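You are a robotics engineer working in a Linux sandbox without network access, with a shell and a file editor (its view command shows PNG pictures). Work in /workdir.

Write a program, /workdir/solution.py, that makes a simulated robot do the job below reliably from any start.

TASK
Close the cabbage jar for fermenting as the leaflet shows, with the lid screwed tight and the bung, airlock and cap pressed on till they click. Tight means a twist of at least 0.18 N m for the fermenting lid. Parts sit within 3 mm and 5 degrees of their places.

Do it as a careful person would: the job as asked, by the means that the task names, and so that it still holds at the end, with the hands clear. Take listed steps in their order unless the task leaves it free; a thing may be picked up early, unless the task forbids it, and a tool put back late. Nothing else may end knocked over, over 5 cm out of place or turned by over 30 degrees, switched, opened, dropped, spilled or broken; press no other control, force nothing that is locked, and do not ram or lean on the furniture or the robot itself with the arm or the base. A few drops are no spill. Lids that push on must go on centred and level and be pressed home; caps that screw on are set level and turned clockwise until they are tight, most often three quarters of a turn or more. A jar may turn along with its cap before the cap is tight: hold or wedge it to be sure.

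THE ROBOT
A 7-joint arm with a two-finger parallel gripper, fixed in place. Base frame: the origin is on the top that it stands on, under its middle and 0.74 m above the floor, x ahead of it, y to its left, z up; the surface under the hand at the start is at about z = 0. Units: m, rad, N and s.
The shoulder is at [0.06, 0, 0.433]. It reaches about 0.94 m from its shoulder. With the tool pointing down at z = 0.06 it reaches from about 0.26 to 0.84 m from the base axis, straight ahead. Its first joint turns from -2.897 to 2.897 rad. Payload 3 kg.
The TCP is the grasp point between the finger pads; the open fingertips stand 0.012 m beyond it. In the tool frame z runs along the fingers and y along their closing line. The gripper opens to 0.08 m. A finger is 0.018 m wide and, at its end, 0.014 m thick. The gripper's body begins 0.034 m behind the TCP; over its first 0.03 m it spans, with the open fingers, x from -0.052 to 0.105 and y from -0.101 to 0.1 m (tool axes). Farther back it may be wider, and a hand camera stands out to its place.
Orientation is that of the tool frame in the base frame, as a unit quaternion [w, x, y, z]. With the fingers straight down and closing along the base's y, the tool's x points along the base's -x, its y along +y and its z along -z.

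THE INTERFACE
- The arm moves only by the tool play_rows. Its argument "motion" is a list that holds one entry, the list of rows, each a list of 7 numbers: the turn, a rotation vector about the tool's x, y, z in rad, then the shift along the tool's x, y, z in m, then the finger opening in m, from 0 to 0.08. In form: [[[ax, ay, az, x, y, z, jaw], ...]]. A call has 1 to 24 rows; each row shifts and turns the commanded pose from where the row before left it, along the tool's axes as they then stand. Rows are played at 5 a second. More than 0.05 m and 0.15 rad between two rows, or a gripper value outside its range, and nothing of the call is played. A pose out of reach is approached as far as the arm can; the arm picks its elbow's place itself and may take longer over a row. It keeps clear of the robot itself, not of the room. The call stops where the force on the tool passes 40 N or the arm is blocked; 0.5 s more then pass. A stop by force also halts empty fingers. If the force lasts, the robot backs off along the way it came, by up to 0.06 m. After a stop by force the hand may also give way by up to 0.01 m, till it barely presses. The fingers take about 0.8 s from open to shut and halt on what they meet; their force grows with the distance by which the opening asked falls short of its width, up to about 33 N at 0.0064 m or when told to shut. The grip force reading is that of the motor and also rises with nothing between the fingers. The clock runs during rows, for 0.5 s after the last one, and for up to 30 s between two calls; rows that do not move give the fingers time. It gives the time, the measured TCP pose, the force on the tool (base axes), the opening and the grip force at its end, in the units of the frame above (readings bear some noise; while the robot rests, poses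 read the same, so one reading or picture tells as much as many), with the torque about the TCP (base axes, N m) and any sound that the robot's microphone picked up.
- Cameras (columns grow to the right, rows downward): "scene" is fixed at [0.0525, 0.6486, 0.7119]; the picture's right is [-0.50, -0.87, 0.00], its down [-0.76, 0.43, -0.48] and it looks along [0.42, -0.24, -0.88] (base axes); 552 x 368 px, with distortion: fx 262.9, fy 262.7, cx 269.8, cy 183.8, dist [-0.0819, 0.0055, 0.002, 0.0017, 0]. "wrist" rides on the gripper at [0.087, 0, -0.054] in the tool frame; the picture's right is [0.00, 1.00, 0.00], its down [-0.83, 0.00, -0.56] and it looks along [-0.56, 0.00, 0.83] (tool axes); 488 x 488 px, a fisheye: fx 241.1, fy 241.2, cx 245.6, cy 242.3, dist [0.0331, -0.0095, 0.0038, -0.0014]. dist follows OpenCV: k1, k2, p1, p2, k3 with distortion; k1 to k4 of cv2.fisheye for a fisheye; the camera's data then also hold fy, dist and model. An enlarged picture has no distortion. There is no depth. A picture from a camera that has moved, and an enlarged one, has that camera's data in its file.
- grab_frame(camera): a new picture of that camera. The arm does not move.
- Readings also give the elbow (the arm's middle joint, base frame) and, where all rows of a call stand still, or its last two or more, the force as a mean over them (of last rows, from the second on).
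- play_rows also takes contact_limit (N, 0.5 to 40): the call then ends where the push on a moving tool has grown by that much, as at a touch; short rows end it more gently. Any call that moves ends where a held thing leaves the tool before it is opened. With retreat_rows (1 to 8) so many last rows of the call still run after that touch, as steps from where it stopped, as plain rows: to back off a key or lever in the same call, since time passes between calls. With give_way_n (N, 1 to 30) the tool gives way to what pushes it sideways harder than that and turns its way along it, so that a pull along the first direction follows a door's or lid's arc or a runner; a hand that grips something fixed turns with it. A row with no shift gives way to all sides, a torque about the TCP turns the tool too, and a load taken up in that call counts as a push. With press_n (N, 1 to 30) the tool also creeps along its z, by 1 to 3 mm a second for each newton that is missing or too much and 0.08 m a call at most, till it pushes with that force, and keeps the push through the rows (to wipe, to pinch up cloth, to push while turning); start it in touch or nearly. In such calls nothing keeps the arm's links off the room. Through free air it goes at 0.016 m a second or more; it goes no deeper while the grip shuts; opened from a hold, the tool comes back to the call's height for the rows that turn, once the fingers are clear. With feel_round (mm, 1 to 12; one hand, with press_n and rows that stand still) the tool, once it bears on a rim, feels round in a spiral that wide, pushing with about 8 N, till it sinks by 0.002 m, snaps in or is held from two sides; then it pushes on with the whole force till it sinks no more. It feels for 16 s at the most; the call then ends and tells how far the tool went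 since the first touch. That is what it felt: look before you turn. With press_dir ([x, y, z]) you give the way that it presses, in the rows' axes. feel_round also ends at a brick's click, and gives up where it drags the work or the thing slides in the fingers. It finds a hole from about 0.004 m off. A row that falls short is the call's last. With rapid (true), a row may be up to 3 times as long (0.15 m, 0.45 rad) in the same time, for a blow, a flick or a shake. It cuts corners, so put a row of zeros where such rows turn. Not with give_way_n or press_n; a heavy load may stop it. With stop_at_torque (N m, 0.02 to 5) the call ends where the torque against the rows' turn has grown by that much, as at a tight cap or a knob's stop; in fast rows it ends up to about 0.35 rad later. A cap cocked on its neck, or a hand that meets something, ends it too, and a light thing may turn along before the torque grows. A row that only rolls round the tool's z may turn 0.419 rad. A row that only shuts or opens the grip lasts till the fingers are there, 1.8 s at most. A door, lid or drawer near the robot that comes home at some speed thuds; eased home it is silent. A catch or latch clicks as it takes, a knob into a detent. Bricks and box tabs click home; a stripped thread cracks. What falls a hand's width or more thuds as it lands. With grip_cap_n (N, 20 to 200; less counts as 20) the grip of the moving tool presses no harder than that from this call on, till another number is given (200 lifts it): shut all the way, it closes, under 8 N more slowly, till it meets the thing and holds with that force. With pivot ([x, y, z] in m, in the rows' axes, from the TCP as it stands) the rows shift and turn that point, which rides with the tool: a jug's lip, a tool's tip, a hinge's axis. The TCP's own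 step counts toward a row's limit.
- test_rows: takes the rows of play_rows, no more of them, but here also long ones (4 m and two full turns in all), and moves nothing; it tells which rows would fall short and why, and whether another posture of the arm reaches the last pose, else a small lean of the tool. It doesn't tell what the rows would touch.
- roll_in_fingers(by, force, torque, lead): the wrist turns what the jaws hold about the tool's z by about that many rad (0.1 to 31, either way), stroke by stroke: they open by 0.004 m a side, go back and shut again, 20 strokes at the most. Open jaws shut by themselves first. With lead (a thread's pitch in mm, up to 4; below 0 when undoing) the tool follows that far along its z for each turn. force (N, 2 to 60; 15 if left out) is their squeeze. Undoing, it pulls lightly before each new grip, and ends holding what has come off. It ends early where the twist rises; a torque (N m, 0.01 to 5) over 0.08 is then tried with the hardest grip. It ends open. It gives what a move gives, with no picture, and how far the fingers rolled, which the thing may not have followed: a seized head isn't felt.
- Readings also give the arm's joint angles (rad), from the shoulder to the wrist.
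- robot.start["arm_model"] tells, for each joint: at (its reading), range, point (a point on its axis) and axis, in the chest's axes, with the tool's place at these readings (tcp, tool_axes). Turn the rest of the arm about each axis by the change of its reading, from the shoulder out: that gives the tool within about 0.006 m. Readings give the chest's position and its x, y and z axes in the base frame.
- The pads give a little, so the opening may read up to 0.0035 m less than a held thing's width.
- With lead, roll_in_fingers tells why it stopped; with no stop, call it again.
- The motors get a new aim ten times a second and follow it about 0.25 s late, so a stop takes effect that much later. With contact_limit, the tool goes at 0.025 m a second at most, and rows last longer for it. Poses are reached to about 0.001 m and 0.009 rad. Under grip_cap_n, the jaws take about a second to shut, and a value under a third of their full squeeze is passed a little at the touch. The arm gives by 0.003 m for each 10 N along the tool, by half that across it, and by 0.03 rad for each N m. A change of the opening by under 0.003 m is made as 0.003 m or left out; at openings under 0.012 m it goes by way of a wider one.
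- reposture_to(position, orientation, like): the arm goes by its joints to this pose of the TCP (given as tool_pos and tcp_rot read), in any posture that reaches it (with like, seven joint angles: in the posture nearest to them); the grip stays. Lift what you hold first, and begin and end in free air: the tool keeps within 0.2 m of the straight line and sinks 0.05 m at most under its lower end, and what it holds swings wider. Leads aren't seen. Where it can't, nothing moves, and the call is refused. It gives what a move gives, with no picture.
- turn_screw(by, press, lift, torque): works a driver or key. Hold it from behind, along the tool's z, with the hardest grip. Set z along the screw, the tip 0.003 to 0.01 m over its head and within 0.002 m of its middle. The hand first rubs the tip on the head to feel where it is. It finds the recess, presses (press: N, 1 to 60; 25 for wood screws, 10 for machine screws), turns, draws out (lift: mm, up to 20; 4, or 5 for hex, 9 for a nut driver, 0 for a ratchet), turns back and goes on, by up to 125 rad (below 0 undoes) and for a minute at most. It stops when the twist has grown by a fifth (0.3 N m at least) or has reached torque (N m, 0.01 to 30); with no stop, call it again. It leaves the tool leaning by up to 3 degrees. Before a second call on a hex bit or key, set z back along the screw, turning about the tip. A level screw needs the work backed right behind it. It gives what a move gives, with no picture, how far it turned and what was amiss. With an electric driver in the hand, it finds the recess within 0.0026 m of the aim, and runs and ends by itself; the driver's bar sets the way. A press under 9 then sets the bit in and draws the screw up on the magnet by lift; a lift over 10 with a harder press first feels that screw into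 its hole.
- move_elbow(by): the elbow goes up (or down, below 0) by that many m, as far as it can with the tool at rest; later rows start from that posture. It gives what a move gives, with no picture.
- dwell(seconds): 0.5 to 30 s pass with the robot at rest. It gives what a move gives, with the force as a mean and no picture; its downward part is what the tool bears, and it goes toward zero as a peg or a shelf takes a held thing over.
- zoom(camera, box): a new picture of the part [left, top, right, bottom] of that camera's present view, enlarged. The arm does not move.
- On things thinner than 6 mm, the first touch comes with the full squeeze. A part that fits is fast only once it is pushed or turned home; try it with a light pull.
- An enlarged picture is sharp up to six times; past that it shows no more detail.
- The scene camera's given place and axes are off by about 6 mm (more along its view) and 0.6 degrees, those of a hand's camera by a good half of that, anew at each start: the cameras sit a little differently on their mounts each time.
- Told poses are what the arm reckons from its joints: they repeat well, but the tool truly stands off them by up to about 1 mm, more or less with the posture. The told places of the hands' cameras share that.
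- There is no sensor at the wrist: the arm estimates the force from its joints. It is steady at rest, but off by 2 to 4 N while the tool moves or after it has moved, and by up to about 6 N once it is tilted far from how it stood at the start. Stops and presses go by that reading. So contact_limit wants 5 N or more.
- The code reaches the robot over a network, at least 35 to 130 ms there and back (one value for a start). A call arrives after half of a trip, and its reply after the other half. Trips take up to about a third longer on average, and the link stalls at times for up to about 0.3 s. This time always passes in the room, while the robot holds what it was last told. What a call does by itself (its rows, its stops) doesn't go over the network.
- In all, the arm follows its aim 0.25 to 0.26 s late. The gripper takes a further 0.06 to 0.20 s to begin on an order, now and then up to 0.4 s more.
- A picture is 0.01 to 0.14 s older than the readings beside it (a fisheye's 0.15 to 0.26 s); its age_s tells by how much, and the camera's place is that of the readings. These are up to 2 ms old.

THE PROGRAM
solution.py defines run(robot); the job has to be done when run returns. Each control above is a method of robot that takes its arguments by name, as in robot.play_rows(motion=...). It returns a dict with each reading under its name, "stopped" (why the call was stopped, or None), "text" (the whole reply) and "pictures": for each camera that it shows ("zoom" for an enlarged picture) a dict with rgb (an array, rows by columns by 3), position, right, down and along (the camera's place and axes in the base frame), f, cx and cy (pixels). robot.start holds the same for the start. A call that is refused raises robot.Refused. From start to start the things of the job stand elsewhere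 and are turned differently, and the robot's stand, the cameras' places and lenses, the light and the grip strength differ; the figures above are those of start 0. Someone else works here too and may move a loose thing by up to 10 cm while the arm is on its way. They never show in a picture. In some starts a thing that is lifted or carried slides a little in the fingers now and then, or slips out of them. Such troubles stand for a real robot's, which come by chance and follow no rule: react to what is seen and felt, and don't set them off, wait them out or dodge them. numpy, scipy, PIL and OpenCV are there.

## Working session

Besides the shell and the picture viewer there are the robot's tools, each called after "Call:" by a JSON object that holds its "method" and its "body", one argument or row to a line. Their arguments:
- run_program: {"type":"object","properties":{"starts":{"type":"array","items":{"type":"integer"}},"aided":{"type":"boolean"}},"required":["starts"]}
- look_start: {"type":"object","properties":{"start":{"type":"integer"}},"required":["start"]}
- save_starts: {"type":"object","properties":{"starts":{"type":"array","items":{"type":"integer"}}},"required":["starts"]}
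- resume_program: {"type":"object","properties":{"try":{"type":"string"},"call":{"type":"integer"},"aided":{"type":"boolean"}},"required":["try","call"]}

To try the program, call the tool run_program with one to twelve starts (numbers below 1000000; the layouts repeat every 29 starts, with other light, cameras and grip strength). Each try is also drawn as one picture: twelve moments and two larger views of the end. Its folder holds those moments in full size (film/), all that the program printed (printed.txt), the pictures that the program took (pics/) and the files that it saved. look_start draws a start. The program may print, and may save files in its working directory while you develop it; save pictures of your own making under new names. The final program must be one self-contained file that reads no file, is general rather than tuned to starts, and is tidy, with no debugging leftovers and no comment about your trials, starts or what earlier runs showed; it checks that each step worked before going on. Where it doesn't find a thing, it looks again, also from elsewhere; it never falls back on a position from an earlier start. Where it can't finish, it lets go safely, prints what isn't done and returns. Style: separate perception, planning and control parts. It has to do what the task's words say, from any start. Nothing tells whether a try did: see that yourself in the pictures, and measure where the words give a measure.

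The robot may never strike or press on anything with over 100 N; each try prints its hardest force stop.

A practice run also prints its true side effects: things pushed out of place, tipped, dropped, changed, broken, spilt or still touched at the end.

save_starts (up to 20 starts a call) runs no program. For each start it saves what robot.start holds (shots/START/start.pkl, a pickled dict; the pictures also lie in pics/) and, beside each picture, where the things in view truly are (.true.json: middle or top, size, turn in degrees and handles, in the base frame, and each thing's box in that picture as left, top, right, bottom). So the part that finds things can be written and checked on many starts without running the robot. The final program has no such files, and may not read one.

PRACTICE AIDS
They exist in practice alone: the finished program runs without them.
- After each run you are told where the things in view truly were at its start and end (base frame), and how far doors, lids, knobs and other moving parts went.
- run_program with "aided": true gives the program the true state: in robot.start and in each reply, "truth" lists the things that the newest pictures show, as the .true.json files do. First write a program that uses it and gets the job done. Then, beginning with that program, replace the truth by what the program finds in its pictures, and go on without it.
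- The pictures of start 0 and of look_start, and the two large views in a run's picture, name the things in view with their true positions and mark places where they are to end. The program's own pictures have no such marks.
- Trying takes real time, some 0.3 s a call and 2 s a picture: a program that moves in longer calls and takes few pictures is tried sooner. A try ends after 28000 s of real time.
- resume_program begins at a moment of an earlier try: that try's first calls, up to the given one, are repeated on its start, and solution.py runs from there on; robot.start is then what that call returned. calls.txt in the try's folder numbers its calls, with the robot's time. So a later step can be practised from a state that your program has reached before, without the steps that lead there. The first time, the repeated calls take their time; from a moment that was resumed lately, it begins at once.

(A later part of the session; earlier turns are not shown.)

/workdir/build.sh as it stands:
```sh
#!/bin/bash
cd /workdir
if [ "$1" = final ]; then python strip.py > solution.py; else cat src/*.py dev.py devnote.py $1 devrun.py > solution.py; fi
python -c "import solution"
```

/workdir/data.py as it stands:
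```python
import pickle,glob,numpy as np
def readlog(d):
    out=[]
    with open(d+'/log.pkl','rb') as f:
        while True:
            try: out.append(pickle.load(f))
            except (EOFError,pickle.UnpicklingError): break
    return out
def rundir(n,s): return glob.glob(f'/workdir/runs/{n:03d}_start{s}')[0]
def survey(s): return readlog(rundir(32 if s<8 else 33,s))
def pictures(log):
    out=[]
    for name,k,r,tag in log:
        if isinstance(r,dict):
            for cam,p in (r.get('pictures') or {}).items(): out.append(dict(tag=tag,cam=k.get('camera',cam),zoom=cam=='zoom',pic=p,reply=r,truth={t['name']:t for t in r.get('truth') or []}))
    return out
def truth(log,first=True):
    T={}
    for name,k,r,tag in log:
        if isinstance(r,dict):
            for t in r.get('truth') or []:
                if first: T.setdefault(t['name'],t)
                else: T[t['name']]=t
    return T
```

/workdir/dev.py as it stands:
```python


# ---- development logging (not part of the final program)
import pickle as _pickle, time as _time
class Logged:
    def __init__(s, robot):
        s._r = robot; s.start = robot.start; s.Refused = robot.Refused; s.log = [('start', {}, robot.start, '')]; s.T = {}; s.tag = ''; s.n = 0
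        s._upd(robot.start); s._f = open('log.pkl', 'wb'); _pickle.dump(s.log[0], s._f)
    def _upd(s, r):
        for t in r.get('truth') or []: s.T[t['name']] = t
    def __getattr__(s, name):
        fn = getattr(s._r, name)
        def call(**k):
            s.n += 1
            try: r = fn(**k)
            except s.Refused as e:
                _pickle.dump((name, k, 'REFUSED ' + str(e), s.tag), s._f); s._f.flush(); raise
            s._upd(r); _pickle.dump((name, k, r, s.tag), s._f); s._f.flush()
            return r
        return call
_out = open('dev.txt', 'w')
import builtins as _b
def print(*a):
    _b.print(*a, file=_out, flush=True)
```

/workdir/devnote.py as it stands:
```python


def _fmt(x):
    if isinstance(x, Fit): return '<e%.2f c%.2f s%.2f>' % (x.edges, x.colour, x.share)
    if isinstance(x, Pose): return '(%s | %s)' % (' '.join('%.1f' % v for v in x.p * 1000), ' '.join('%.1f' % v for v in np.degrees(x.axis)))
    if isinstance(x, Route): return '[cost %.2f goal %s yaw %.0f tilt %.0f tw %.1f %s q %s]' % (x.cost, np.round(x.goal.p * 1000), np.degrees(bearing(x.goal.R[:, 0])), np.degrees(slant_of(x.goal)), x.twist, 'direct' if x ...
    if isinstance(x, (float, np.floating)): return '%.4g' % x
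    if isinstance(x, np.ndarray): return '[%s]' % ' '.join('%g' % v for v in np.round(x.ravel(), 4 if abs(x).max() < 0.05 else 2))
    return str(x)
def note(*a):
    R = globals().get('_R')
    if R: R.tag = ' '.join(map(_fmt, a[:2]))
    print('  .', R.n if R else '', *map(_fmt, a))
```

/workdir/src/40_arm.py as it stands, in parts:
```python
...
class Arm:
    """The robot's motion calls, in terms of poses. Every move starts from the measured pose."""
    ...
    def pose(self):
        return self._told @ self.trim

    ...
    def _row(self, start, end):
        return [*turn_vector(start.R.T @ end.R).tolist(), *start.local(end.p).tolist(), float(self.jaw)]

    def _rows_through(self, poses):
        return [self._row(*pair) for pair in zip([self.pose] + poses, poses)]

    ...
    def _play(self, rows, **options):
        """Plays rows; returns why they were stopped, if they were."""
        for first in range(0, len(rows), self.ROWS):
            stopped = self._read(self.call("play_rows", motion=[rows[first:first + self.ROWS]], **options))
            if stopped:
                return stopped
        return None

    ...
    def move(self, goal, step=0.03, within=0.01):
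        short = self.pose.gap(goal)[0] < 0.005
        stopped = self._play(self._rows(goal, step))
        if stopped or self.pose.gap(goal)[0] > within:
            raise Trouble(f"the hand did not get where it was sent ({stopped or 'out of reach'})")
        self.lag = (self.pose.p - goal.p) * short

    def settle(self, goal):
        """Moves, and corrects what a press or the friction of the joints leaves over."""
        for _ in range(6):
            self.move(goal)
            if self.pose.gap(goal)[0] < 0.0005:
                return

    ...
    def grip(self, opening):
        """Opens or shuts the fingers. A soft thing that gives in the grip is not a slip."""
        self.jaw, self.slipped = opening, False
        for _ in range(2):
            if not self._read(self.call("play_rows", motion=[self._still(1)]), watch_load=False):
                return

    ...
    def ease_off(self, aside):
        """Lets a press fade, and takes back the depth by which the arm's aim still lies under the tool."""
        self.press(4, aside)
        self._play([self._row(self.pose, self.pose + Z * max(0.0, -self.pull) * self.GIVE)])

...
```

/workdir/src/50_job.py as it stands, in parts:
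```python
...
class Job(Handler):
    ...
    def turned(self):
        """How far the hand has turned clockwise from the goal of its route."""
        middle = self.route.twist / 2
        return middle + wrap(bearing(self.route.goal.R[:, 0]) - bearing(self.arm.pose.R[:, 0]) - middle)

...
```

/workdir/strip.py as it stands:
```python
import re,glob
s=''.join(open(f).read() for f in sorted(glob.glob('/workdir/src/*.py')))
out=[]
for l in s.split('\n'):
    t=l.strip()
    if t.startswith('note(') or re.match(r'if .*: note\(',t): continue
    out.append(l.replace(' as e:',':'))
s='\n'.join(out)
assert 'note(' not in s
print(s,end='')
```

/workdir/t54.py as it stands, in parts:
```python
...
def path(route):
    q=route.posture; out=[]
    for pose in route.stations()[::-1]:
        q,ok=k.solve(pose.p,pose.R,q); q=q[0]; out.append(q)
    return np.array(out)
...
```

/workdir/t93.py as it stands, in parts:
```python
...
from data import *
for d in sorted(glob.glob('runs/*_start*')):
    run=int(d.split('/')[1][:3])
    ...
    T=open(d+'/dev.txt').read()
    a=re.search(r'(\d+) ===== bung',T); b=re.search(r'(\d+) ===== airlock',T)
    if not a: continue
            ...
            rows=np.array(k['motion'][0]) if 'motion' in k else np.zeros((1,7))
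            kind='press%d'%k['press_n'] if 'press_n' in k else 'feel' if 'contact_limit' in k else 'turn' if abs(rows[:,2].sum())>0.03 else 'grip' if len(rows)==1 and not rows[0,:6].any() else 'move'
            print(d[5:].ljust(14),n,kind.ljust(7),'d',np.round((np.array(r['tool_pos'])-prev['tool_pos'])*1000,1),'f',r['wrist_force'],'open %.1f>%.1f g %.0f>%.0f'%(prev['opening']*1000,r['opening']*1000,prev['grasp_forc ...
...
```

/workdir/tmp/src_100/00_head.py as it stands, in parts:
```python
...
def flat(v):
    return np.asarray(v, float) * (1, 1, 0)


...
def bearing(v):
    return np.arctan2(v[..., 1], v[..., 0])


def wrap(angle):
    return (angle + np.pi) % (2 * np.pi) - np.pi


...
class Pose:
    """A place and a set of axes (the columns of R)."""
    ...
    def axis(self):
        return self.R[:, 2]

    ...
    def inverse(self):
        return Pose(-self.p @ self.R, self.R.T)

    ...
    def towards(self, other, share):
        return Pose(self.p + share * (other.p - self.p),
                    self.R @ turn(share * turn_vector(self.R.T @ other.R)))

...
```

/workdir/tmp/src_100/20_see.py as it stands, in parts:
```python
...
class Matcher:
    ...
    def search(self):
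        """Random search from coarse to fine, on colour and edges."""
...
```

Call:
{"method": "resume_program", "body": {
  "try": "102_start193",
  "call": 286,
  "aided": true
}}

```text
start 193: the program ran to its end; ended at 811 s after 344 calls; force stops 4, the hardest at 101 N; side effects: kr bung is still touched; picture: runs/109_start193/film.png
truly, at the start (base frame, m): follower disc middle [0.252, 0.162, 0.025], turned -16.0 degrees; stoneware weight middle [0.306, 0.336, 0.02], turned 130.0 degrees; rim seal middle [0.358, 0.111, 0.006], turned -36.0 degrees; airlock bell middle [0.43, -0.055, 0.016], turned -44.0 degrees; fermenting lid middle [0.56, 0.218, 0.021], turned -171.0 degrees; rubber bung middle [0.202, -0.117, 0.011], turned 105.0 degrees; airlock middle [-0.001, -0.393, 0.017], turned 117.0 degrees; airlock cap middle [0.298, -0.163, 0.008], turned -101.0 degrees; leaflet middle [0.589, -0.217, 0.133], turned -141.0 degrees; cabbage jar middle [0.329, -0.032, 0.079], turned -135.0 degrees
truly, at the end (base frame, m): follower disc middle [0.329, -0.039, 0.119], turned -49.0 degrees; stoneware weight middle [0.328, -0.039, 0.119], turned 110.0 degrees; airlock bell middle [0.43, -0.055, 0.016], turned -44.0 degrees; fermenting lid middle [0.329, -0.032, 0.151], turned -5.0 degrees; rubber bung middle [0.328, -0.032, 0.174], turned -130.0 degrees; airlock middle [-0.001, -0.393, 0.017], turned 117.0 degrees; airlock cap middle [0.298, -0.163, 0.008], turned -101.0 degrees; cabbage jar middle [0.329, -0.032, 0.079], turned -140.0 degrees; leaflet middle [0.589, -0.217, 0.133], turned -141.0 degrees; drying block middle [0.085, -0.255, 0.011], turned -135.0 degrees
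8 light rel -39.0 > -1.0 n 3 o24.1 g5 [-1.3, 0.9, 0.2] > o24.4 [-3.3, -0.2, -1.4] disc [ 5 -5] [-2  0] wt [-2 
9 light rel -41.0 > -11.0 n 2 o23.7 g1 [1.0, 0.5, 0.6] > o24.1 [-1.2, 0.0, -0.9] disc [ 2 -5] [0 0] wt [0 0] l
10 light rel -37.0 > -5.0 n 2 o24.8 g7 [-0.5, -1.6, 1.2] > o24.4 [-2.7, -0.2, 0.6] disc [ 2 -6] [0 0] wt [0 0]
11 light rel -37.0 > -7.0 n 2 o24.1 g2 [0.2, 2.1, 0.2] > o22.9 [-2.1, 0.3, -0.5] disc [ 1 -6] [1 0] wt [0 0] l
12 light rel -31.0 > -8.0 n 2 o23.3 g0 [0.5, -0.9, -0.2] > o24.1 [-0.2, 1.0, 1.1] disc [ 1 -5] [0 0] wt [0 0] 
13 light rel -37.0 > -4.0 n 2 o24.8 g7 [-1.3, 0.4, 0.4] > o24.4 [-2.4, 0.4, -0.5] disc [ 1 -5] [0 0] wt [0 0]
```

```bash
cd /workdir; cat runs/109_start193/dev.txt | cut -c1-200
```

```text
0 light rel -25.0 > -6.0 n 1 o24.8 g7 [-0.8, 0.0, -0.7] > o21.8 [0.6, 0.0, 2.7] disc [-1  0] [ 1 -1] wt [ 1 -1] lid 137.0 STOP 101
1 light rel -29.0 > -9.0 n 1 o24.1 g3 [0.4, 2.4, -0.7] > o23.7 [1.3, 2.7, 0.2] disc [-1 -2] [1 0] wt [1 0] lid 136.0  0
   odd True [0.328, -0.032, 0.174] -13.0
   snapped in closing -13.0 -13.0 [0 0] 
2 light rel -34.0 > -11.0 n 1 o23.7 g2 [1.8, 2.5, 1.1] > o24.4 [-0.5, 1.7, -1.6] disc [-2 -2] [0 0] wt [0 0] lid 136.0  0
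3 light rel -40.0 > -7.0 n 2 o24.1 g3 [-1.1, 0.8, 1.4] > o24.4 [-3.4, -1.9, 2.0] disc [-2 -2] [-1  0] wt [0 0] lid 136.0  0
4 light rel -29.0 > 3.0 n 2 o24.8 g7 [-0.8, 0.3, 0.7] > o24.4 [-1.2, -1.6, 0.5] disc [-3 -2] [0 0] wt [0 0] lid 135.0  0
5 light rel -41.0 > -6.0 n 2 o23.3 g40 [-1.5, 0.2, 1.3] > o23.7 [-1.0, 2.2, 1.5] disc [-3 -2] [0 1] wt [0 1] lid 136.0  0
6 light rel -38.0 > -7.0 n 2 o23.7 g3 [-2.3, -0.2, -0.4] > o23.7 [-1.3, -0.3, 1.4] disc [-3 -2] [0 0] wt [0 0] lid 136.0  0
   odd True [0.328, -0.032, 0.174] -10.0
   snapped in closing -10.0 -9.0 [0 1] 
7 light rel -9.0 > -4.0 n 12 o22.6 g36 [-0.1, -3.8, 0.1] > o22.9 [1.7, -2.8, 1.7] disc [-3 -1] [-2  2] wt [-4  2] lid 135.0  0
8 light rel -39.0 > -1.0 n 3 o24.1 g5 [-1.3, 0.9, 0.2] > o24.4 [-3.3, -0.2, -1.4] disc [ 5 -5] [-2  0] wt [-2  0] lid 135.0 STOP 40
9 light rel -41.0 > -11.0 n 2 o23.7 g1 [1.0, 0.5, 0.6] > o24.1 [-1.2, 0.0, -0.9] disc [ 2 -5] [0 0] wt [0 0] lid 136.0 STOP 40
10 light rel -37.0 > -5.0 n 2 o24.8 g7 [-0.5, -1.6, 1.2] > o24.4 [-2.7, -0.2, 0.6] disc [ 2 -6] [0 0] wt [0 0] lid 136.0  0
11 light rel -37.0 > -7.0 n 2 o24.1 g2 [0.2, 2.1, 0.2] > o22.9 [-2.1, 0.3, -0.5] disc [ 1 -6] [1 0] wt [0 0] lid 135.0  0
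12 light rel -31.0 > -8.0 n 2 o23.3 g0 [0.5, -0.9, -0.2] > o24.1 [-0.2, 1.0, 1.1] disc [ 1 -5] [0 0] wt [0 0] lid 135.0  0
13 light rel -37.0 > -4.0 n 2 o24.8 g7 [-1.3, 0.4, 0.4] > o24.4 [-2.4, 0.4, -0.5] disc [ 1 -5] [0 0] wt [0 0] lid 135.0  0
  . 344 cpu 1.225 MB 99
```

```bash
cd /workdir; python - <<'E'
from data import *
for d in ('runs/109_start193','runs/108_start193'):
    log=readlog(d); prev=None
    for n,(name,k,r,tag) in enumerate(log):
        if isinstance(r,dict) and 'tool_pos' in r:
            if r.get('stopped') or n<5:
                print(d[5:8],n,name,np.round((np.array(r['tool_pos'])-(prev or r)['tool_pos'])*1000,1),r['tool_pos'],r['wrist_force'],r['torque'],r['opening'],r['grasp_force'],r.get('heard'),(r.get('stopped') or '')[:260])
            prev=r
log=readlog('runs/102_start193')
for n in range(276,290):
    name,k,r,tag=log[n]
    if 'tool_pos' in r: print(n,name,r['tool_pos'],r['wrist_force'],r['torque'],r['opening'],r['grasp_force'],r.get('heard'),(r.get('stopped') or '')[:300])
E
```

```text
109 0 start [0. 0. 0.] [0.3282, -0.0315, 0.1899] [-0.8, 0.0, -0.7] [0.13, -0.13, -0.05] 0.0248 7.2 None 
109 2 play_rows [ 0.1 -0.1  0. ] [0.3283, -0.0316, 0.1899] [-0.8, 0.0, -0.7] [0.13, -0.14, -0.05] 0.0248 7.3 None 
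109 4 play_rows [ 4.3 -1.9  7. ] [0.3326, -0.0335, 0.1969] [0.6, 0.0, 2.7] [0.11, -0.19, -0.05] 0.0218 3.7 snap stopped in row 2: the force on the tool passed its limit at 101 N (the readings are from after the stop); the commanded pose is now the measured one
109 21 play_rows [0.2 0.  0. ] [0.3282, -0.0322, 0.1901] [1.3, 2.7, 0.2] [-0.06, -0.15, -0.06] 0.0237 1.8 snap stopped in row 2: the held thing left the tool; the commanded pose is now the measured one
109 59 play_rows [-0.4  0.1  0.3] [0.3276, -0.0308, 0.1906] [0.1, 2.0, -0.3] [0.19, -0.3, 0.03] 0.0237 36.7 None stopped in row 2: the force on the tool passed its limit at 40 N (the readings are from after the stop); the commanded pose is now the measured one
109 123 play_rows [0.2 0.4 0.2] [0.3282, -0.0314, 0.1901] [-1.0, 2.2, 1.5] [0.09, -0.27, 0.03] 0.0237 2.5 snap stopped in row 2: the held thing left the tool; the commanded pose is now the measured one
109 195 play_rows [-0.3  0.   0. ] [0.3274, -0.0314, 0.1912] [-1.4, 0.3, 0.2] [-0.04, -0.16, 0.1] 0.0222 35.4 None stopped in row 1: the held thing left the tool; the commanded pose is now the measured one
109 219 play_rows [0.3 0.5 0.5] [0.3288, -0.0312, 0.1906] [-1.3, 0.9, 0.2] [0.16, -0.13, -0.04] 0.0241 5.4 None stopped in row 2: the force on the tool passed its limit at 40 N (the readings are from after the stop); the commanded pose is now the measured one
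109 248 play_rows [0.1 0.3 0.3] [0.328, -0.0316, 0.1905] [-1.2, 0.0, -0.9] [0.14, 0.0, 0.15] 0.0241 4.0 snap stopped in row 2: the force on the tool passed its limit at 40 N (the readings are from after the stop); the commanded pose is now the measured one
109 310 play_rows [0.5 0.4 0.2] [0.3284, -0.0325, 0.1911] [0.5, -0.9, -0.2] [0.31, -0.06, 0.05] 0.0233 0.4 None stopped in row 2: the held thing left the tool; the commanded pose is now the measured one
108 0 start [0. 0. 0.] [0.3282, -0.0315, 0.1899] [-0.8, 0.0, -0.7] [0.13, -0.13, -0.05] 0.0248 7.2 None 
108 2 play_rows [ 0.1 -0.1  0. ] [0.3283, -0.0316, 0.1899] [-0.8, 0.0, -0.5] [0.13, -0.14, -0.05] 0.0241 37.1 None 
108 4 play_rows [0.9 0.2 1. ] [0.3292, -0.0314, 0.1909] [0.8, -1.2, 4.7] [0.35, -0.28, -0.01] 0.0237 39.8 snap 
108 74 play_rows [-0.1  0.  -0.2] [0.3279, -0.0321, 0.191] [0.4, 0.9, -1.3] [0.14, 0.05, 0.03] 0.0344 0.1 None stopped in row 1: the force on the tool passed its limit at 40 N (the readings are from after the stop); the commanded pose is now the measured one
108 177 play_rows [ 0.3 -0.8  1.6] [0.3287, -0.032, 0.1922] [-0.4, 0.9, 5.1] [0.12, -0.05, 0.15] 0.0226 39.9 None stopped in row 2: the force on the tool passed its limit at 43 N (the readings are from after the stop); the commanded pose is now the measured one
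276 play_rows [0.328, -0.0311, 0.1962] [-1.5, 2.2, 0.8] [-0.1, -0.11, 0.11] 0.0244 13.8 None 
277 play_rows [0.328, -0.0311, 0.1961] [-1.5, 2.1, 0.9] [-0.1, -0.11, 0.11] 0.0241 37.7 None 
278 play_rows [0.329, -0.0316, 0.1898] [-2.8, 1.5, 11.9] [-0.1, -0.23, 0.0] 0.0241 37.7 None 
279 play_rows [0.3289, -0.0315, 0.1898] [0.0, -0.3, 4.0] [0.0, -0.27, 0.01] 0.0241 37.3 None 
280 play_rows [0.3289, -0.0315, 0.1898] [-1.4, 1.0, 0.2] [0.01, -0.35, -0.02] 0.0241 37.9 None 
281 play_rows [0.328, -0.0311, 0.1901] [-0.5, 0.1, 0.0] [0.09, -0.29, -0.03] 0.0248 6.9 None 
282 dwell [0.328, -0.0311, 0.1901] [-0.7, -0.1, -0.2] [0.11, -0.28, -0.02] 0.0248 7.3 None 
284 play_rows [0.3282, -0.0309, 0.1901] [-2.2, 0.6, -0.2] [0.0, -0.34, -0.07] 0.0248 7.0 None 
285 play_rows [0.3281, -0.031, 0.1901] [-1.1, 1.3, -0.1] [0.0, -0.29, 0.04] 0.0248 7.4 None 
286 play_rows [0.328, -0.0315, 0.1901] [-0.8, 0.0, -0.7] [0.13, -0.13, -0.05] 0.0248 6.6 None 
287 play_rows [0.3323, -0.0339, 0.1956] [2.6, -0.4, 4.0] [-0.03, -0.27, 0.0] 0.0233 1.6 snap stopped in row 2: the force on the tool passed its limit at 172 N (the readings are from after the stop); the commanded pose is now the measured one
288 play_rows [0.3323, -0.0339, 0.1954] [-0.5, 0.2, 0.0] [0.23, -0.18, -0.01] 0.037 0.1 None 
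289 play_rows [0.3302, -0.033, 0.2146] [-2.5, 0.8, -0.7] [0.02, -0.29, -0.09] 0.037 0.0 None 
```

```bash
cd /workdir; cat > t95.py <<'E'
import sys,glob,re,os,numpy as np
from data import *
for d in sorted(glob.glob('runs/*_start*')):
    run=int(d.split('/')[1][:3])
    if not int(sys.argv[1])<=run<=int(sys.argv[2]) or not os.path.exists(d+'/dev.txt'): continue
    T=open(d+'/dev.txt').read()
    a=re.search(r'(\d+) ===== bung',T); b=re.search(r'(\d+) ===== airlock',T)
    if not a: continue
    log=readlog(d); a=int(a.group(1)); b=int(b.group(1)) if b else len(log)
    out=[]; z0=None
    for n in range(a,min(b,len(log))):
        name,k,r,tag=log[n]
        if not isinstance(r,dict) or 'motion' not in k or name!='play_rows': continue
        if not 0.18<r['tool_pos'][2]<0.215: continue
        rows=np.array(k['motion'][0]); s='!' if 'snap' in str(r.get('heard')) else ''
        if 'contact_limit' in k: z0=r['tool_pos'][2]; out.append('feel o%.1f f%.0f%s'%(r['opening']*1000,r['wrist_force'][2],s))
        elif z0 is None: continue
        elif len(rows)==1 and not rows[0,:6].any() and rows[0,6]==0: out.append('HARD %.1f g%.0f%s'%(r['opening']*1000,r['grasp_force'],s))
        elif 'press_n' in k: out.append('p%d:%.1f%s'%(k['press_n'],(r['tool_pos'][2]-z0)*1000,s))
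        elif abs(rows[:,2].sum())>0.05 and rows[0,6]<0.03: out.append('t%.1f/%.0f%s'%(r['opening']*1000,r['grasp_force'],s))
        if s: break
    print(d[5:].replace('_start',' ').ljust(10),' '.join(out)[:190])
E
python t95.py 95 102
```

```text
095 121    feel o23.0 f1 HARD 22.6 g34 p10:-4.8 p4:-4.8 t23.6/0 t23.5/0 t23.0/7!
095 122    feel o23.0 f0 HARD 22.6 g34 p10:-5.5 p4:-5.5 feel o37.4 f2 feel o37.4 f-1 HARD 22.6 g36 p10:-0.1 p15:-0.1 p20:-0.3 p20:-0.4 p4:-0.4 t23.4/0 t23.8/1 t23.8/0 t24.2/2!
095 123    feel o24.1 f6 HARD 23.8 g37 p10:-6.2 p15:-6.5 p4:-6.5 t23.8/37 t23.6/39 t22.7/35 feel o36.5 f2 feel o36.5 f2 HARD 23.6 g39 p10:-0.1 p15:-0.1 p20:-0.1 p20:-0.1 p4:-0.1
095 124    feel o24.2 f7 HARD 23.8 g27 p10:-1.5 p15:-1.8 p20:-8.9!
095 125    feel o22.9 f7 HARD 22.5 g38 p10:-0.1 p15:-0.4 p20:-4.6 p20:-6.4!
096 126    feel o24.5 f-0 HARD 24.1 g40 p10:-6.1 p4:-6.1 t24.8/7 t24.8/6 t24.5/6!
096 127    feel o24.3 f0 HARD 23.9 g31 p10:-6.2 p4:-6.2 t24.7/6 t24.7/6 t24.7/6 t24.7/7!
096 128    feel o23.9 f1 HARD 23.6 g36 p10:-5.7 p4:-5.7 t23.4/37 t23.4/36 t22.9/34 feel o36.9 f2 feel o36.9 f2
096 129    feel o22.9 f5 HARD 22.5 g42 p10:-0.2 p15:-0.2 p20:-0.6 p20:-0.7 p4:-0.6 t22.5/42 feel o22.5 f1 HARD 22.5 g42 p10:-5.0 p4:-5.0 t23.6/0 t23.4/0 t22.9/40!
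096 130    feel o24.4 f4 HARD 24.0 g41 p10:-1.4 p15:-1.6 p20:-2.8 p20:-3.0 p4:-2.9 t24.0/41 feel o24.0 f-2 HARD 24.0 g41 p10:-6.5 p4:-6.5 feel o36.8 f0 feel o36.8 f0 HARD 24.0 g41 p10:0.1 p15:0.1 p20:0
097 131    feel o23.0 f1 HARD 22.5 g32 p10:-5.4 p4:-5.4 t23.7/0 t22.8/30 t23.0/31!
097 132    feel o24.3 f1 HARD 24.0 g30 p10:-5.3 p4:-5.3 t24.6/6 t23.8/3!
097 133    feel o24.4 f0 HARD 24.1 g34 p10:-5.6 p4:-5.6 t24.6/7 t23.8/7!
097 134    feel o22.9 f3 HARD 22.3 g34 p10:-6.0 p4:-6.0 t23.5/0 t23.5/0 t23.5/2!
097 135    feel o24.5 f2 HARD 23.8 g31 p10:-5.7 p4:-5.6 t24.7/6 t24.7/5 t24.7/6 t24.5/6!
098 136    feel o22.9 f0 HARD 22.3 g27 p10:-3.4 p15:-4.5 p20:-8.1!
098 137    feel o23.7 f0 HARD 23.3 g33 p10:-5.2 p4:-5.2 t23.9/2 t23.9/2 t23.9/2 t23.7/1!
098 138    feel o23.0 f6 HARD 22.6 g36 p10:-1.0 p15:-7.5 p4:-7.4 t23.4/0 t23.5/1 t23.4/0 t24.1/2!
098 139    feel o23.0 f3 HARD 22.6 g28 p10:-7.3 p4:-7.2 t23.5/0 t24.0/2!
098 140    feel o22.7 f5 HARD 22.6 g35 p10:-1.0 p15:-2.5 p20:-5.3 p20:-7.0!
099 141    feel o23.0 f2 HARD 22.5 g42 p10:-5.5 p4:-5.5 t23.6/3!
099 142    feel o23.8 f5 HARD 23.5 g42 p10:-1.5 p15:-3.2 p20:-7.0 p4:-7.0 t24.1/9 t24.4/10 t24.4/10 t23.5/7 t22.3/38 feel o37.4 f1 feel o37.4 f0 HARD 24.1 g42 p10:0.2 p15:0.2 p20:0.0!
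099 143    feel o23.2 f7 HARD 22.6 g32 p10:-0.2 p15:-1.8 p20:-2.5 p20:-2.6 p4:-2.5 t22.6/32 feel o22.6 f-0 HARD 22.6 g32 p10:-6.9 p4:-6.8 t23.6/0 t23.6/0 t22.6/30 t23.4/33!
099 144    feel o23.8 f7 HARD 23.2 g39 p10:0.0 p15:-0.7 p20:-2.5 p20:-2.5 p4:-2.5 t23.0/38 feel o23.0 f1 HARD 23.0 g38 p10:-5.8 p4:-5.8 t23.5/2!
099 165    feel o24.2 f2 HARD 23.7 g26 p10:-5.9 p4:-5.9 t23.7/26 t24.7/5!
100 1003   feel o24.5 f5 HARD 24.1 g32 p10:-1.9 p15:-2.1 p20:-4.7 p20:-8.8!
100 1016   feel o22.9 f5 HARD 22.6 g28 p10:-1.6 p15:-1.9 p20:-4.3 p20:-8.1!
100 1021   feel o22.9 f6 HARD 22.4 g43 p10:0.0 p15:-0.1 p20:-1.7 p20:-1.8 p4:-1.8 t22.4/42 feel o22.4 f1 HARD 22.4 g43 p10:-5.6 p4:-5.6 t24.2/9!
100 1034   feel o24.3 f2 HARD 23.8 g34 p10:-6.2 p4:-6.2 t24.6/6 t24.6/6 t24.6/6 t24.3/5!
100 1047   feel o23.0 f5 HARD 22.5 g31 p10:-2.0 p15:-2.2 p20:-10.5!
102 193    feel o24.4 f1 HARD 24.1 g38 p10:-6.4 p4:-6.4 t24.8/7 t24.8/7 t24.8/7 t23.3/2!
102 193193 feel o24.3 f6 HARD 23.7 g36 p10:-0.9 p15:-2.8 p20:-7.1!
102 194    feel o24.1 f0 HARD 23.7 g26 p10:-4.9 p4:-4.9 t23.7/26 t24.6/7!
102 196    feel o23.8 f6 HARD 23.4 g38 p10:-1.5 p15:-1.6 p20:-2.4 p20:-2.5 p4:-2.4 feel o24.4 f-0 HARD 23.2 g40 p10:-2.8 p15:-3.2 p20:-4.6 p20:-4.6 p4:-4.5 feel o37.4 f-0 feel o37.4 f-0 feel o22.9 f4 H
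102 200    feel o24.1 f2 HARD 23.8 g34 p10:-7.1 p4:-7.1 t24.7/6!
```

```bash
cd /workdir; cat > x32.py <<'E'

MODES = 'H'; TRIALS = 22
def truth(robot):
    r = robot.grab_frame(camera="wrist")
    T = {t['name'].split()[-1]: t for t in r.get('truth') or []}
    if not all(k in T for k in ('bung', 'lid', 'jar', 'disc', 'weight')):
        T.update({t['name'].split()[-1]: t for t in robot.grab_frame(camera="scene").get('truth') or []})
    return T
def rel(T): return int((T['bung']['yaw'] - T['lid']['yaw'] + 45) % 90 - 45)
def off(T, k): return np.round((np.array(T[k]['centre']) - T['jar']['centre'])[:2] * 1000).astype(int)

def run(robot):
    rng = np.random.default_rng(int(_time.time()))
    arm = Arm(robot); p0 = arm.pose
    hold = p0.inverse() @ Pose((p0.p + p0.axis * (p0.p[2] - 0.1785) / -p0.axis[2]))
    worst = [0]; read = arm._read
    def spy(reply, watch_load=True):
        m = re.search(r'at (\d+) N', reply['stopped'] or '')
        if m: worst[0] = max(worst[0], int(m.group(1)))
        return read(reply, False)
    arm._read = spy
    def turn_by(a, nrows=2):
        here = arm.pose; c = (here @ hold).p
        goal = here.turned(Z * a, c) + np.clip(np.array(arm.reading['wrist_force']) * (0.00007, 0.00007, 0.00015), -0.001, 0.001)
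        return arm._play(arm._rows_through([here.towards(goal, (i + 1) / nrows) for i in range(nrows)]))
    def regrip(a, err=0.0003, squeeze=0.0):
        arm.grip(0.034)
        goal = arm.pose.turned(Z * a, (arm.pose @ hold).p); goal = goal + ((p0 @ hold).p - (goal @ hold).p) + flat(rng.normal(0, err, 3))
        for _ in range(2):
            try: arm.settle(goal); break
            except Trouble: pass
        arm.grip(squeeze)
    def press(forces, floor):
        start, shifted, out = arm.pose.p, np.zeros(3), []
        for force in forces:
            aside = flat(start - arm.pose.p); arm.press(force, aside); shifted += aside; out.append('%d:%.1f' % (force, (arm.pose.p[2] - p0.p[2]) * 1000))
            if arm.clicked or arm.pose.p[2] < floor: break
        arm.ease_off(-shifted); return ' '.join(out)
    def unsnap():
        arm.grip(0.0); n = 0
        while arm.clicked and n < 14: turn_by(-0.1); n += 1
    yaw0 = bearing(p0.R[:, 0])
    for trial in range(TRIALS):
        mode = MODES[trial % len(MODES)]; info = ''
        if trial:
            unsnap(); turn_by(-0.12)
            regrip(wrap(yaw0 - 0.5 + rng.uniform(-0.4, 0.4) - bearing(arm.pose.R[:, 0])))
            if arm.clicked: unsnap(); turn_by(-0.12)
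            try: arm.move(arm.pose + Z * (0.011 if mode == 'P' else 0.005), step=0.002)
            except Trouble as t: info += 'LIFT '
            U = truth(robot)
            want = rng.uniform(-18, 18) if mode == 'P' else rng.uniform(-66, -24)
            turn_by(np.radians((want - rel(U) + 45) % 90 - 45), 7)
            T = truth(robot); worst[0] = 0
            info += press((10, 15, 20, 25, 30, 30), p0.p[2] + 0.0012)
        else: arm.grip(0.0); T = truth(robot)
        info += ' w%.1f' % (arm.opening * 1000)
        if mode == 'H':
            for _ in range(3):
                if arm.opening > 0.02385 or arm.clicked: break
                regrip(-np.radians(27 if arm.opening < 0.02285 else 12)); info += '>%.1f' % (arm.opening * 1000) + '!' * arm.clicked
        if mode in 'LW' and not arm.clicked: arm.grip(0.0232 if mode == 'L' else 0.0243)
        n = 0; before = (0, 0)
        while not arm.clicked and n < 16:
            before = (arm.opening, arm.reading['grasp_force']); turn_by(0.12 if mode == 'H' else 0.2); n += 1
        o = arm.opening; U = truth(robot)
        print(trial, mode, rel(T), '>', rel(U), info, 'n', n, 'o%.1f/%.0f>%.1f' % (before[0] * 1000, before[1], o * 1000), 'at', off(T, 'disc'), 'd', off(U, 'disc') - off(T, 'disc'), 'w', off(U, 'weight') - off(T, 'weight'), 'lid', int(U['lid']['yaw'] - U['jar']['yaw']), 'STOP %d' % worst[0] if worst[0] else '')
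E
./build.sh x32.py
```

```text
(no output)
```

Call:
{"method": "resume_program", "body": {
  "try": "102_start193",
  "call": 286,
  "aided": true
}}

```text
start 193: the program ran to its end; ended at 1264 s after 725 calls; force stops 7, the hardest at 430 N; side effects: kr bung is still touched; picture: runs/110_start193/film.png
truly, at the start (base frame, m): follower disc middle [0.252, 0.162, 0.025], turned -16.0 degrees; stoneware weight middle [0.306, 0.336, 0.02], turned 130.0 degrees; rim seal middle [0.358, 0.111, 0.006], turned -36.0 degrees; airlock bell middle [0.43, -0.055, 0.016], turned -44.0 degrees; fermenting lid middle [0.56, 0.218, 0.021], turned -171.0 degrees; rubber bung middle [0.202, -0.117, 0.011], turned 105.0 degrees; airlock middle [-0.001, -0.393, 0.017], turned 117.0 degrees; airlock cap middle [0.298, -0.163, 0.008], turned -101.0 degrees; leaflet middle [0.589, -0.217, 0.133], turned -141.0 degrees; cabbage jar middle [0.329, -0.032, 0.079], turned -135.0 degrees
truly, at the end (base frame, m): follower disc middle [0.324, -0.033, 0.12], turned -57.0 degrees; stoneware weight middle [0.325, -0.032, 0.119], turned 105.0 degrees; airlock bell middle [0.43, -0.055, 0.016], turned -44.0 degrees; fermenting lid middle [0.328, -0.032, 0.151], turned -5.0 degrees; rubber bung middle [0.328, -0.032, 0.174], turned 167.0 degrees; airlock middle [-0.001, -0.393, 0.017], turned 117.0 degrees; airlock cap middle [0.298, -0.163, 0.008], turned -101.0 degrees; cabbage jar middle [0.328, -0.032, 0.079], turned -140.0 degrees; leaflet middle [0.589, -0.217, 0.133], turned -141.0 degrees; drying block middle [0.085, -0.255, 0.011], turned -135.0 degrees
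16 H -28 > -5 10:0.1 w23.3>22.6>23.7>22.6 n 2 o22.6/40>22.6 at [3 0] d [-1  0] w [-1  0] lid 135
17 H -30 > -4 10:0.2 w23.3>22.6>23.7>22.6 n 2 o22.6/40>22.9 at [-3  1] d [ 0 -1] w [0 0] lid 135
18 H 43 > -8 10:-0.3 w24.1 n 5 o24.1/40>24.1 at [-3  1] d [-1  1] w [-2  2] lid 135
19 H -34 > -9 10:-0.2 w22.6>24.1 n 2 o24.1/40>22.9 at [-4  2] d [0 0] w [0 0] lid 135
20 H -33 > -12 10:0.5 w23.3>22.6>23.7>22.6 n 2 o22.6/40>22.6 at [-4  2] d [-3 -3] w [-3 -2] lid 136
21 H -31 > -8 10:-0.3 w23.3>22.6>23.7>22.6 n 2 o22.6/40>22.6 at [-7 -1] d [3 0] w [3 1] lid 135
```

```bash
cd /workdir; cat runs/110_start193/dev.txt | cut -c1-200
```

```text
0 H -25 > -7  w24.1 n 1 o24.1/37>23.3 at [-1  0] d [1 0] w [0 0] lid 136 
1 H -43 > -10 10:0.3 w22.9>22.6>22.6>22.6 n 5 o22.6/40>22.6 at [-2 -1] d [-1 -1] w [-2 -1] lid 136 
2 H 25 > 9 10:0.0 w22.9>22.6>23.7! n 0 o0.0/0>23.7 at [-3 -2] d [0 0] w [ 0 -1] lid 136 
3 H -25 > -11 10:-0.1 w22.9>22.6>23.7>22.6 n 1 o22.6/40>22.9 at [-3 -2] d [-2  2] w [-2  2] lid 136 STOP 68
4 H -39 > -7 10:-0.3 w24.1 n 3 o24.1/39>22.9 at [-4  0] d [0 0] w [0 0] lid 136 
5 H -32 > -5 10:0.2 w23.7>23.3>22.6>23.7 n 2 o23.7/40>22.6 at [-5  0] d [0 0] w [-1 -1] lid 136 
6 H -38 > -14 10:0.0 w23.3>23.7>23.7>22.6 n 3 o22.6/40>22.6 at [-6  0] d [-1  0] w [-2 -1] lid 136 STOP 40
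7 H 30 > -21 10:0.1 w23.3>22.6>23.7>22.6 n 5 o22.6/41>22.6 at [-7  1] d [0 0] w [-1  1] lid 136 
8 H -45 > -34 10:-0.2 w23.7>22.9>24.8 n 16 o22.6/40>22.6 at [-7  1] d [ 4 -1] w [ 4 -2] lid 136 
9 H -31 > -6 10:0.4 w23.3>24.1 n 2 o24.1/40>23.3 at [-4 -1] d [ 0 -1] w [ 0 -2] lid 136 
10 H -28 > -7 10:-0.3 w24.1 n 2 o24.1/40>23.7 at [-5 -2] d [2 0] w [3 0] lid 136 
11 H -28 > -21 10:0.0 w23.7>22.9>22.9>23.3 n 3 o23.3/40>22.6 at [-3 -2] d [0 0] w [0 0] lid 136 STOP 430
12 H 32 > -9 10:-0.2 w24.1 n 6 o23.7/40>23.7 at [-3 -2] d [0 1] w [0 1] lid 136 
13 H -28 > -7 10:-0.4 w22.6>23.7>22.6>23.7 n 1 o23.7/40>22.6 at [-3 -1] d [-1  0] w [-1  0] lid 136 
14 H 28 > -10 10:-0.2 w22.9>22.9>23.7>23.7 n 6 o23.7/40>22.6 at [-5 -2] d [-3 -1] w [-2  0] lid 136 
15 H 41 > -2 10:0.2 w23.7>23.3>22.2>23.7 n 5 o23.7/40>22.6 at [-6 -2] d [10  1] w [10  1] lid 136 
16 H -28 > -5 10:0.1 w23.3>22.6>23.7>22.6 n 2 o22.6/40>22.6 at [3 0] d [-1  0] w [-1  0] lid 135 
17 H -30 > -4 10:0.2 w23.3>22.6>23.7>22.6 n 2 o22.6/40>22.9 at [-3  1] d [ 0 -1] w [0 0] lid 135 
18 H 43 > -8 10:-0.3 w24.1 n 5 o24.1/40>24.1 at [-3  1] d [-1  1] w [-2  2] lid 135 
19 H -34 > -9 10:-0.2 w22.6>24.1 n 2 o24.1/40>22.9 at [-4  2] d [0 0] w [0 0] lid 135 
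20 H -33 > -12 10:0.5 w23.3>22.6>23.7>22.6 n 2 o22.6/40>22.6 at [-4  2] d [-3 -3] w [-3 -2] lid 136 
21 H -31 > -8 10:-0.3 w23.3>22.6>23.7>22.6 n 2 o22.6/40>22.6 at [-7 -1] d [3 0] w [3 1] lid 135 
  . 725 cpu 2.336 MB 99
```

```bash
cd /workdir; sed -i "s/^MODES = 'H'; TRIALS = 22/MODES = 'P'; TRIALS = 20/" x32.py; ./build.sh x32.py
```

```text
(no output)
```

Call:
{"method": "resume_program", "body": {
  "try": "102_start193",
  "call": 286,
  "aided": true
}}

```text
start 193: the program ran to its end; ended at 1173 s after 603 calls; force stops 3, the hardest at 62 N; side effects: kr lid is still touched; picture: runs/111_start193/film.png
truly, at the start (base frame, m): follower disc middle [0.252, 0.162, 0.025], turned -16.0 degrees; stoneware weight middle [0.306, 0.336, 0.02], turned 130.0 degrees; rim seal middle [0.358, 0.111, 0.006], turned -36.0 degrees; airlock bell middle [0.43, -0.055, 0.016], turned -44.0 degrees; fermenting lid middle [0.56, 0.218, 0.021], turned -171.0 degrees; rubber bung middle [0.202, -0.117, 0.011], turned 105.0 degrees; airlock middle [-0.001, -0.393, 0.017], turned 117.0 degrees; airlock cap middle [0.298, -0.163, 0.008], turned -101.0 degrees; leaflet middle [0.589, -0.217, 0.133], turned -141.0 degrees; cabbage jar middle [0.329, -0.032, 0.079], turned -135.0 degrees
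truly, at the end (base frame, m): follower disc middle [0.332, -0.032, 0.119], turned -51.0 degrees; stoneware weight middle [0.332, -0.034, 0.119], turned 108.0 degrees; airlock bell middle [0.43, -0.055, 0.016], turned -44.0 degrees; fermenting lid middle [0.329, -0.032, 0.151], turned -1.0 degrees; rubber bung middle [0.302, -0.059, 0.164], turned -20.0 degrees; airlock middle [-0.001, -0.393, 0.017], turned 117.0 degrees; airlock cap middle [0.298, -0.163, 0.008], turned -101.0 degrees; cabbage jar middle [0.329, -0.032, 0.079], turned -139.0 degrees; leaflet middle [0.589, -0.217, 0.133], turned -141.0 degrees; drying block middle [0.085, -0.255, 0.011], turned -135.0 degrees
14 P -12 > -12 10:-4.2 w0.0 n 16 o0.0/31>0.0 at [ 4 -1] d [0 0] w [0 0] lid 138
15 P -19 > -19 10:-4.2 w0.0 n 16 o0.0/31>0.0 at [ 4 -1] d [0 0] w [0 0] lid 138
16 P -19 > -19 10:-4.4 w0.0 n 16 o0.0/31>0.0 at [ 4 -1] d [0 0] w [0 0] lid 138
17 P -19 > -19 10:-4.2 w0.0 n 16 o0.0/31>0.0 at [ 5 -1] d [0 0] w [0 0] lid 138
18 P -19 > -19 10:-4.1 w0.0 n 16 o0.0/31>0.0 at [ 5 -1] d [0 0] w [0 0] lid 138
19 P -19 > -19 10:-4.2 w0.0 n 16 o0.0/30>0.0 at [3 0] d [0 0] w [0 0] lid 138
```

```bash
cd /workdir; cat $(ls -d runs/1*_start193 | tail -1)/dev.txt | cut -c1-200
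```

```text
0 P -25 > -2  w24.1 n 1 o24.1/37>23.3 at [-1  0] d [ 1 -1] w [ 0 -2] lid 136 
1 P 43 > 19 10:10.9 15:8.9 20:8.8 25:8.6 30:8.1 30:7.7 w22.2 n 16 o22.2/40>22.2 at [-1  0] d [-2  0] w [-2  0] lid 136 
2 P -14 > -14 10:-4.3 w0.0 n 16 o0.0/0>0.0 at [-3  0] d [0 1] w [0 0] lid 136 STOP 45
3 P -14 > -14 10:-4.5 w0.0 n 16 o0.0/31>0.0 at [-3  1] d [0 0] w [0 0] lid 136 
4 P -14 > -14 10:-4.3 w0.0 n 16 o0.0/31>0.0 at [-2  0] d [0 0] w [0 0] lid 136 
5 P -14 > -14 10:-4.3 w0.0 n 16 o0.0/31>0.0 at [-2  0] d [0 0] w [0 0] lid 136 
6 P -14 > -14 10:-4.3 w0.0 n 16 o0.0/30>0.0 at [-2  0] d [0 0] w [0 0] lid 136 
7 P -14 > -14 10:-4.3 w0.0 n 16 o0.0/31>0.0 at [0 0] d [0 0] w [0 0] lid 136 
8 P -15 > -15 10:-4.2 w0.0 n 16 o0.0/31>0.0 at [0 0] d [0 0] w [0 0] lid 136 
9 P -15 > -15 10:-4.2 w0.0 n 16 o0.0/31>0.0 at [1 0] d [0 0] w [0 0] lid 136 
10 P -18 > 0 10:-4.4 w0.0 n 16 o0.0/0>0.0 at [2 0] d [0 0] w [0 0] lid 138 STOP 40
11 P -12 > -12 10:-4.0 w0.0 n 16 o0.0/31>0.0 at [ 3 -1] d [0 0] w [0 0] lid 138 
12 P -12 > -12 10:-4.2 w0.0 n 16 o0.0/31>0.0 at [ 4 -1] d [0 0] w [0 0] lid 138 
13 P -12 > -12 10:-4.3 w0.0 n 16 o0.0/31>0.0 at [ 4 -1] d [0 0] w [0 0] lid 138 
14 P -12 > -12 10:-4.2 w0.0 n 16 o0.0/31>0.0 at [ 4 -1] d [0 0] w [0 0] lid 138 
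15 P -19 > -19 10:-4.2 w0.0 n 16 o0.0/31>0.0 at [ 4 -1] d [0 0] w [0 0] lid 138 
16 P -19 > -19 10:-4.4 w0.0 n 16 o0.0/31>0.0 at [ 4 -1] d [0 0] w [0 0] lid 138 
17 P -19 > -19 10:-4.2 w0.0 n 16 o0.0/31>0.0 at [ 5 -1] d [0 0] w [0 0] lid 138 
18 P -19 > -19 10:-4.1 w0.0 n 16 o0.0/31>0.0 at [ 5 -1] d [0 0] w [0 0] lid 138 
19 P -19 > -19 10:-4.2 w0.0 n 16 o0.0/30>0.0 at [3 0] d [0 0] w [0 0] lid 138 
  . 603 cpu 1.695 MB 99
```

```bash
cd /workdir; python - <<'E'
s=open('x32.py').read()
s=s.replace("MODES = 'P'; TRIALS = 20","MODES = 'WLM'; TRIALS = 42")
s=s.replace("""        if mode in 'LW' and not arm.clicked: arm.grip(0.0232 if mode == 'L' else 0.0243)
""","""        if arm.opening < 0.02: print('lost'); return
        if mode in 'MWK' and not arm.clicked:
            z = arm.pose.p[2]; arm._play([arm._row(arm.pose, arm.pose + Z * 0.0009)]); info += ' up%.1f' % ((arm.pose.p[2] - z) * 1000)
        if mode in 'LMW' and not arm.clicked: arm.grip(0.0243 if mode == 'W' else 0.0232)
        info += ' z%.1f' % ((arm.pose.p[2] - p0.p[2]) * 1000)
""")
open('x32.py','w').write(s)
E
./build.sh x32.py
```

```text
(no output)
```

Call:
{"method": "resume_program", "body": {
  "try": "102_start193",
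  "call": 286,
  "aided": true
}}

```text
start 193: the program ran to its end; ended at 1568 s after 1056 calls; force stops 5, the hardest at 45 N; side effects: kr bung is still touched; picture: runs/112_start193/film.png
truly, at the start (base frame, m): follower disc middle [0.252, 0.162, 0.025], turned -16.0 degrees; stoneware weight middle [0.306, 0.336, 0.02], turned 130.0 degrees; rim seal middle [0.358, 0.111, 0.006], turned -36.0 degrees; airlock bell middle [0.43, -0.055, 0.016], turned -44.0 degrees; fermenting lid middle [0.56, 0.218, 0.021], turned -171.0 degrees; rubber bung middle [0.202, -0.117, 0.011], turned 105.0 degrees; airlock middle [-0.001, -0.393, 0.017], turned 117.0 degrees; airlock cap middle [0.298, -0.163, 0.008], turned -101.0 degrees; leaflet middle [0.589, -0.217, 0.133], turned -141.0 degrees; cabbage jar middle [0.329, -0.032, 0.079], turned -135.0 degrees
truly, at the end (base frame, m): follower disc middle [0.324, -0.034, 0.119], turned -58.0 degrees; stoneware weight middle [0.325, -0.035, 0.119], turned 102.0 degrees; airlock bell middle [0.43, -0.055, 0.016], turned -44.0 degrees; fermenting lid middle [0.329, -0.032, 0.151], turned -5.0 degrees; rubber bung middle [0.329, -0.032, 0.174], turned 79.0 degrees; airlock middle [-0.001, -0.393, 0.017], turned 117.0 degrees; airlock cap middle [0.298, -0.163, 0.008], turned -101.0 degrees; cabbage jar middle [0.329, -0.032, 0.079], turned -140.0 degrees; leaflet middle [0.589, -0.217, 0.133], turned -141.0 degrees; drying block middle [0.085, -0.255, 0.011], turned -135.0 degrees
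36 W -37 > -8 10:4.9 15:2.1 20:0.9 w22.6 up0.0 z0.1 n 3 o24.4/0>24.8 at [-7  2] d [1 0] w [1 0] lid 135
37 L 36 > -2 10:4.0 15:0.8 w24.1 z0.3 n 4 o24.8/7>24.4 at [ 1 -2] d [0 1] w [0 1] lid 135
38 M -37 > -6 10:4.7 15:3.5 20:1.8 25:0.3 w22.6 up0.2 z0.9 n 2 o23.7/1>24.1 at [ 0 -1] d [0 0] w [0 0] lid 135
39 W -30 > -11 10:4.7 15:1.9 20:1.4 25:0.0 w22.9 up0.3 z0.4 n 2 o24.1/0>24.4 at [-1 -1] d [1 0] w [0 0] lid 13
40 L -25 > -9 10:1.1 w22.2 z1.0 n 1 o23.7/2>24.1 at [-4 -2] d [0 0] w [0 0] lid 135
41 M 44 > -6 10:4.1 15:2.1 20:0.6 w23.3 up0.0 z1.6 n 3 o24.4/4>23.7 at [-4 -2] d [-1  0] w [0 0] lid 135
```

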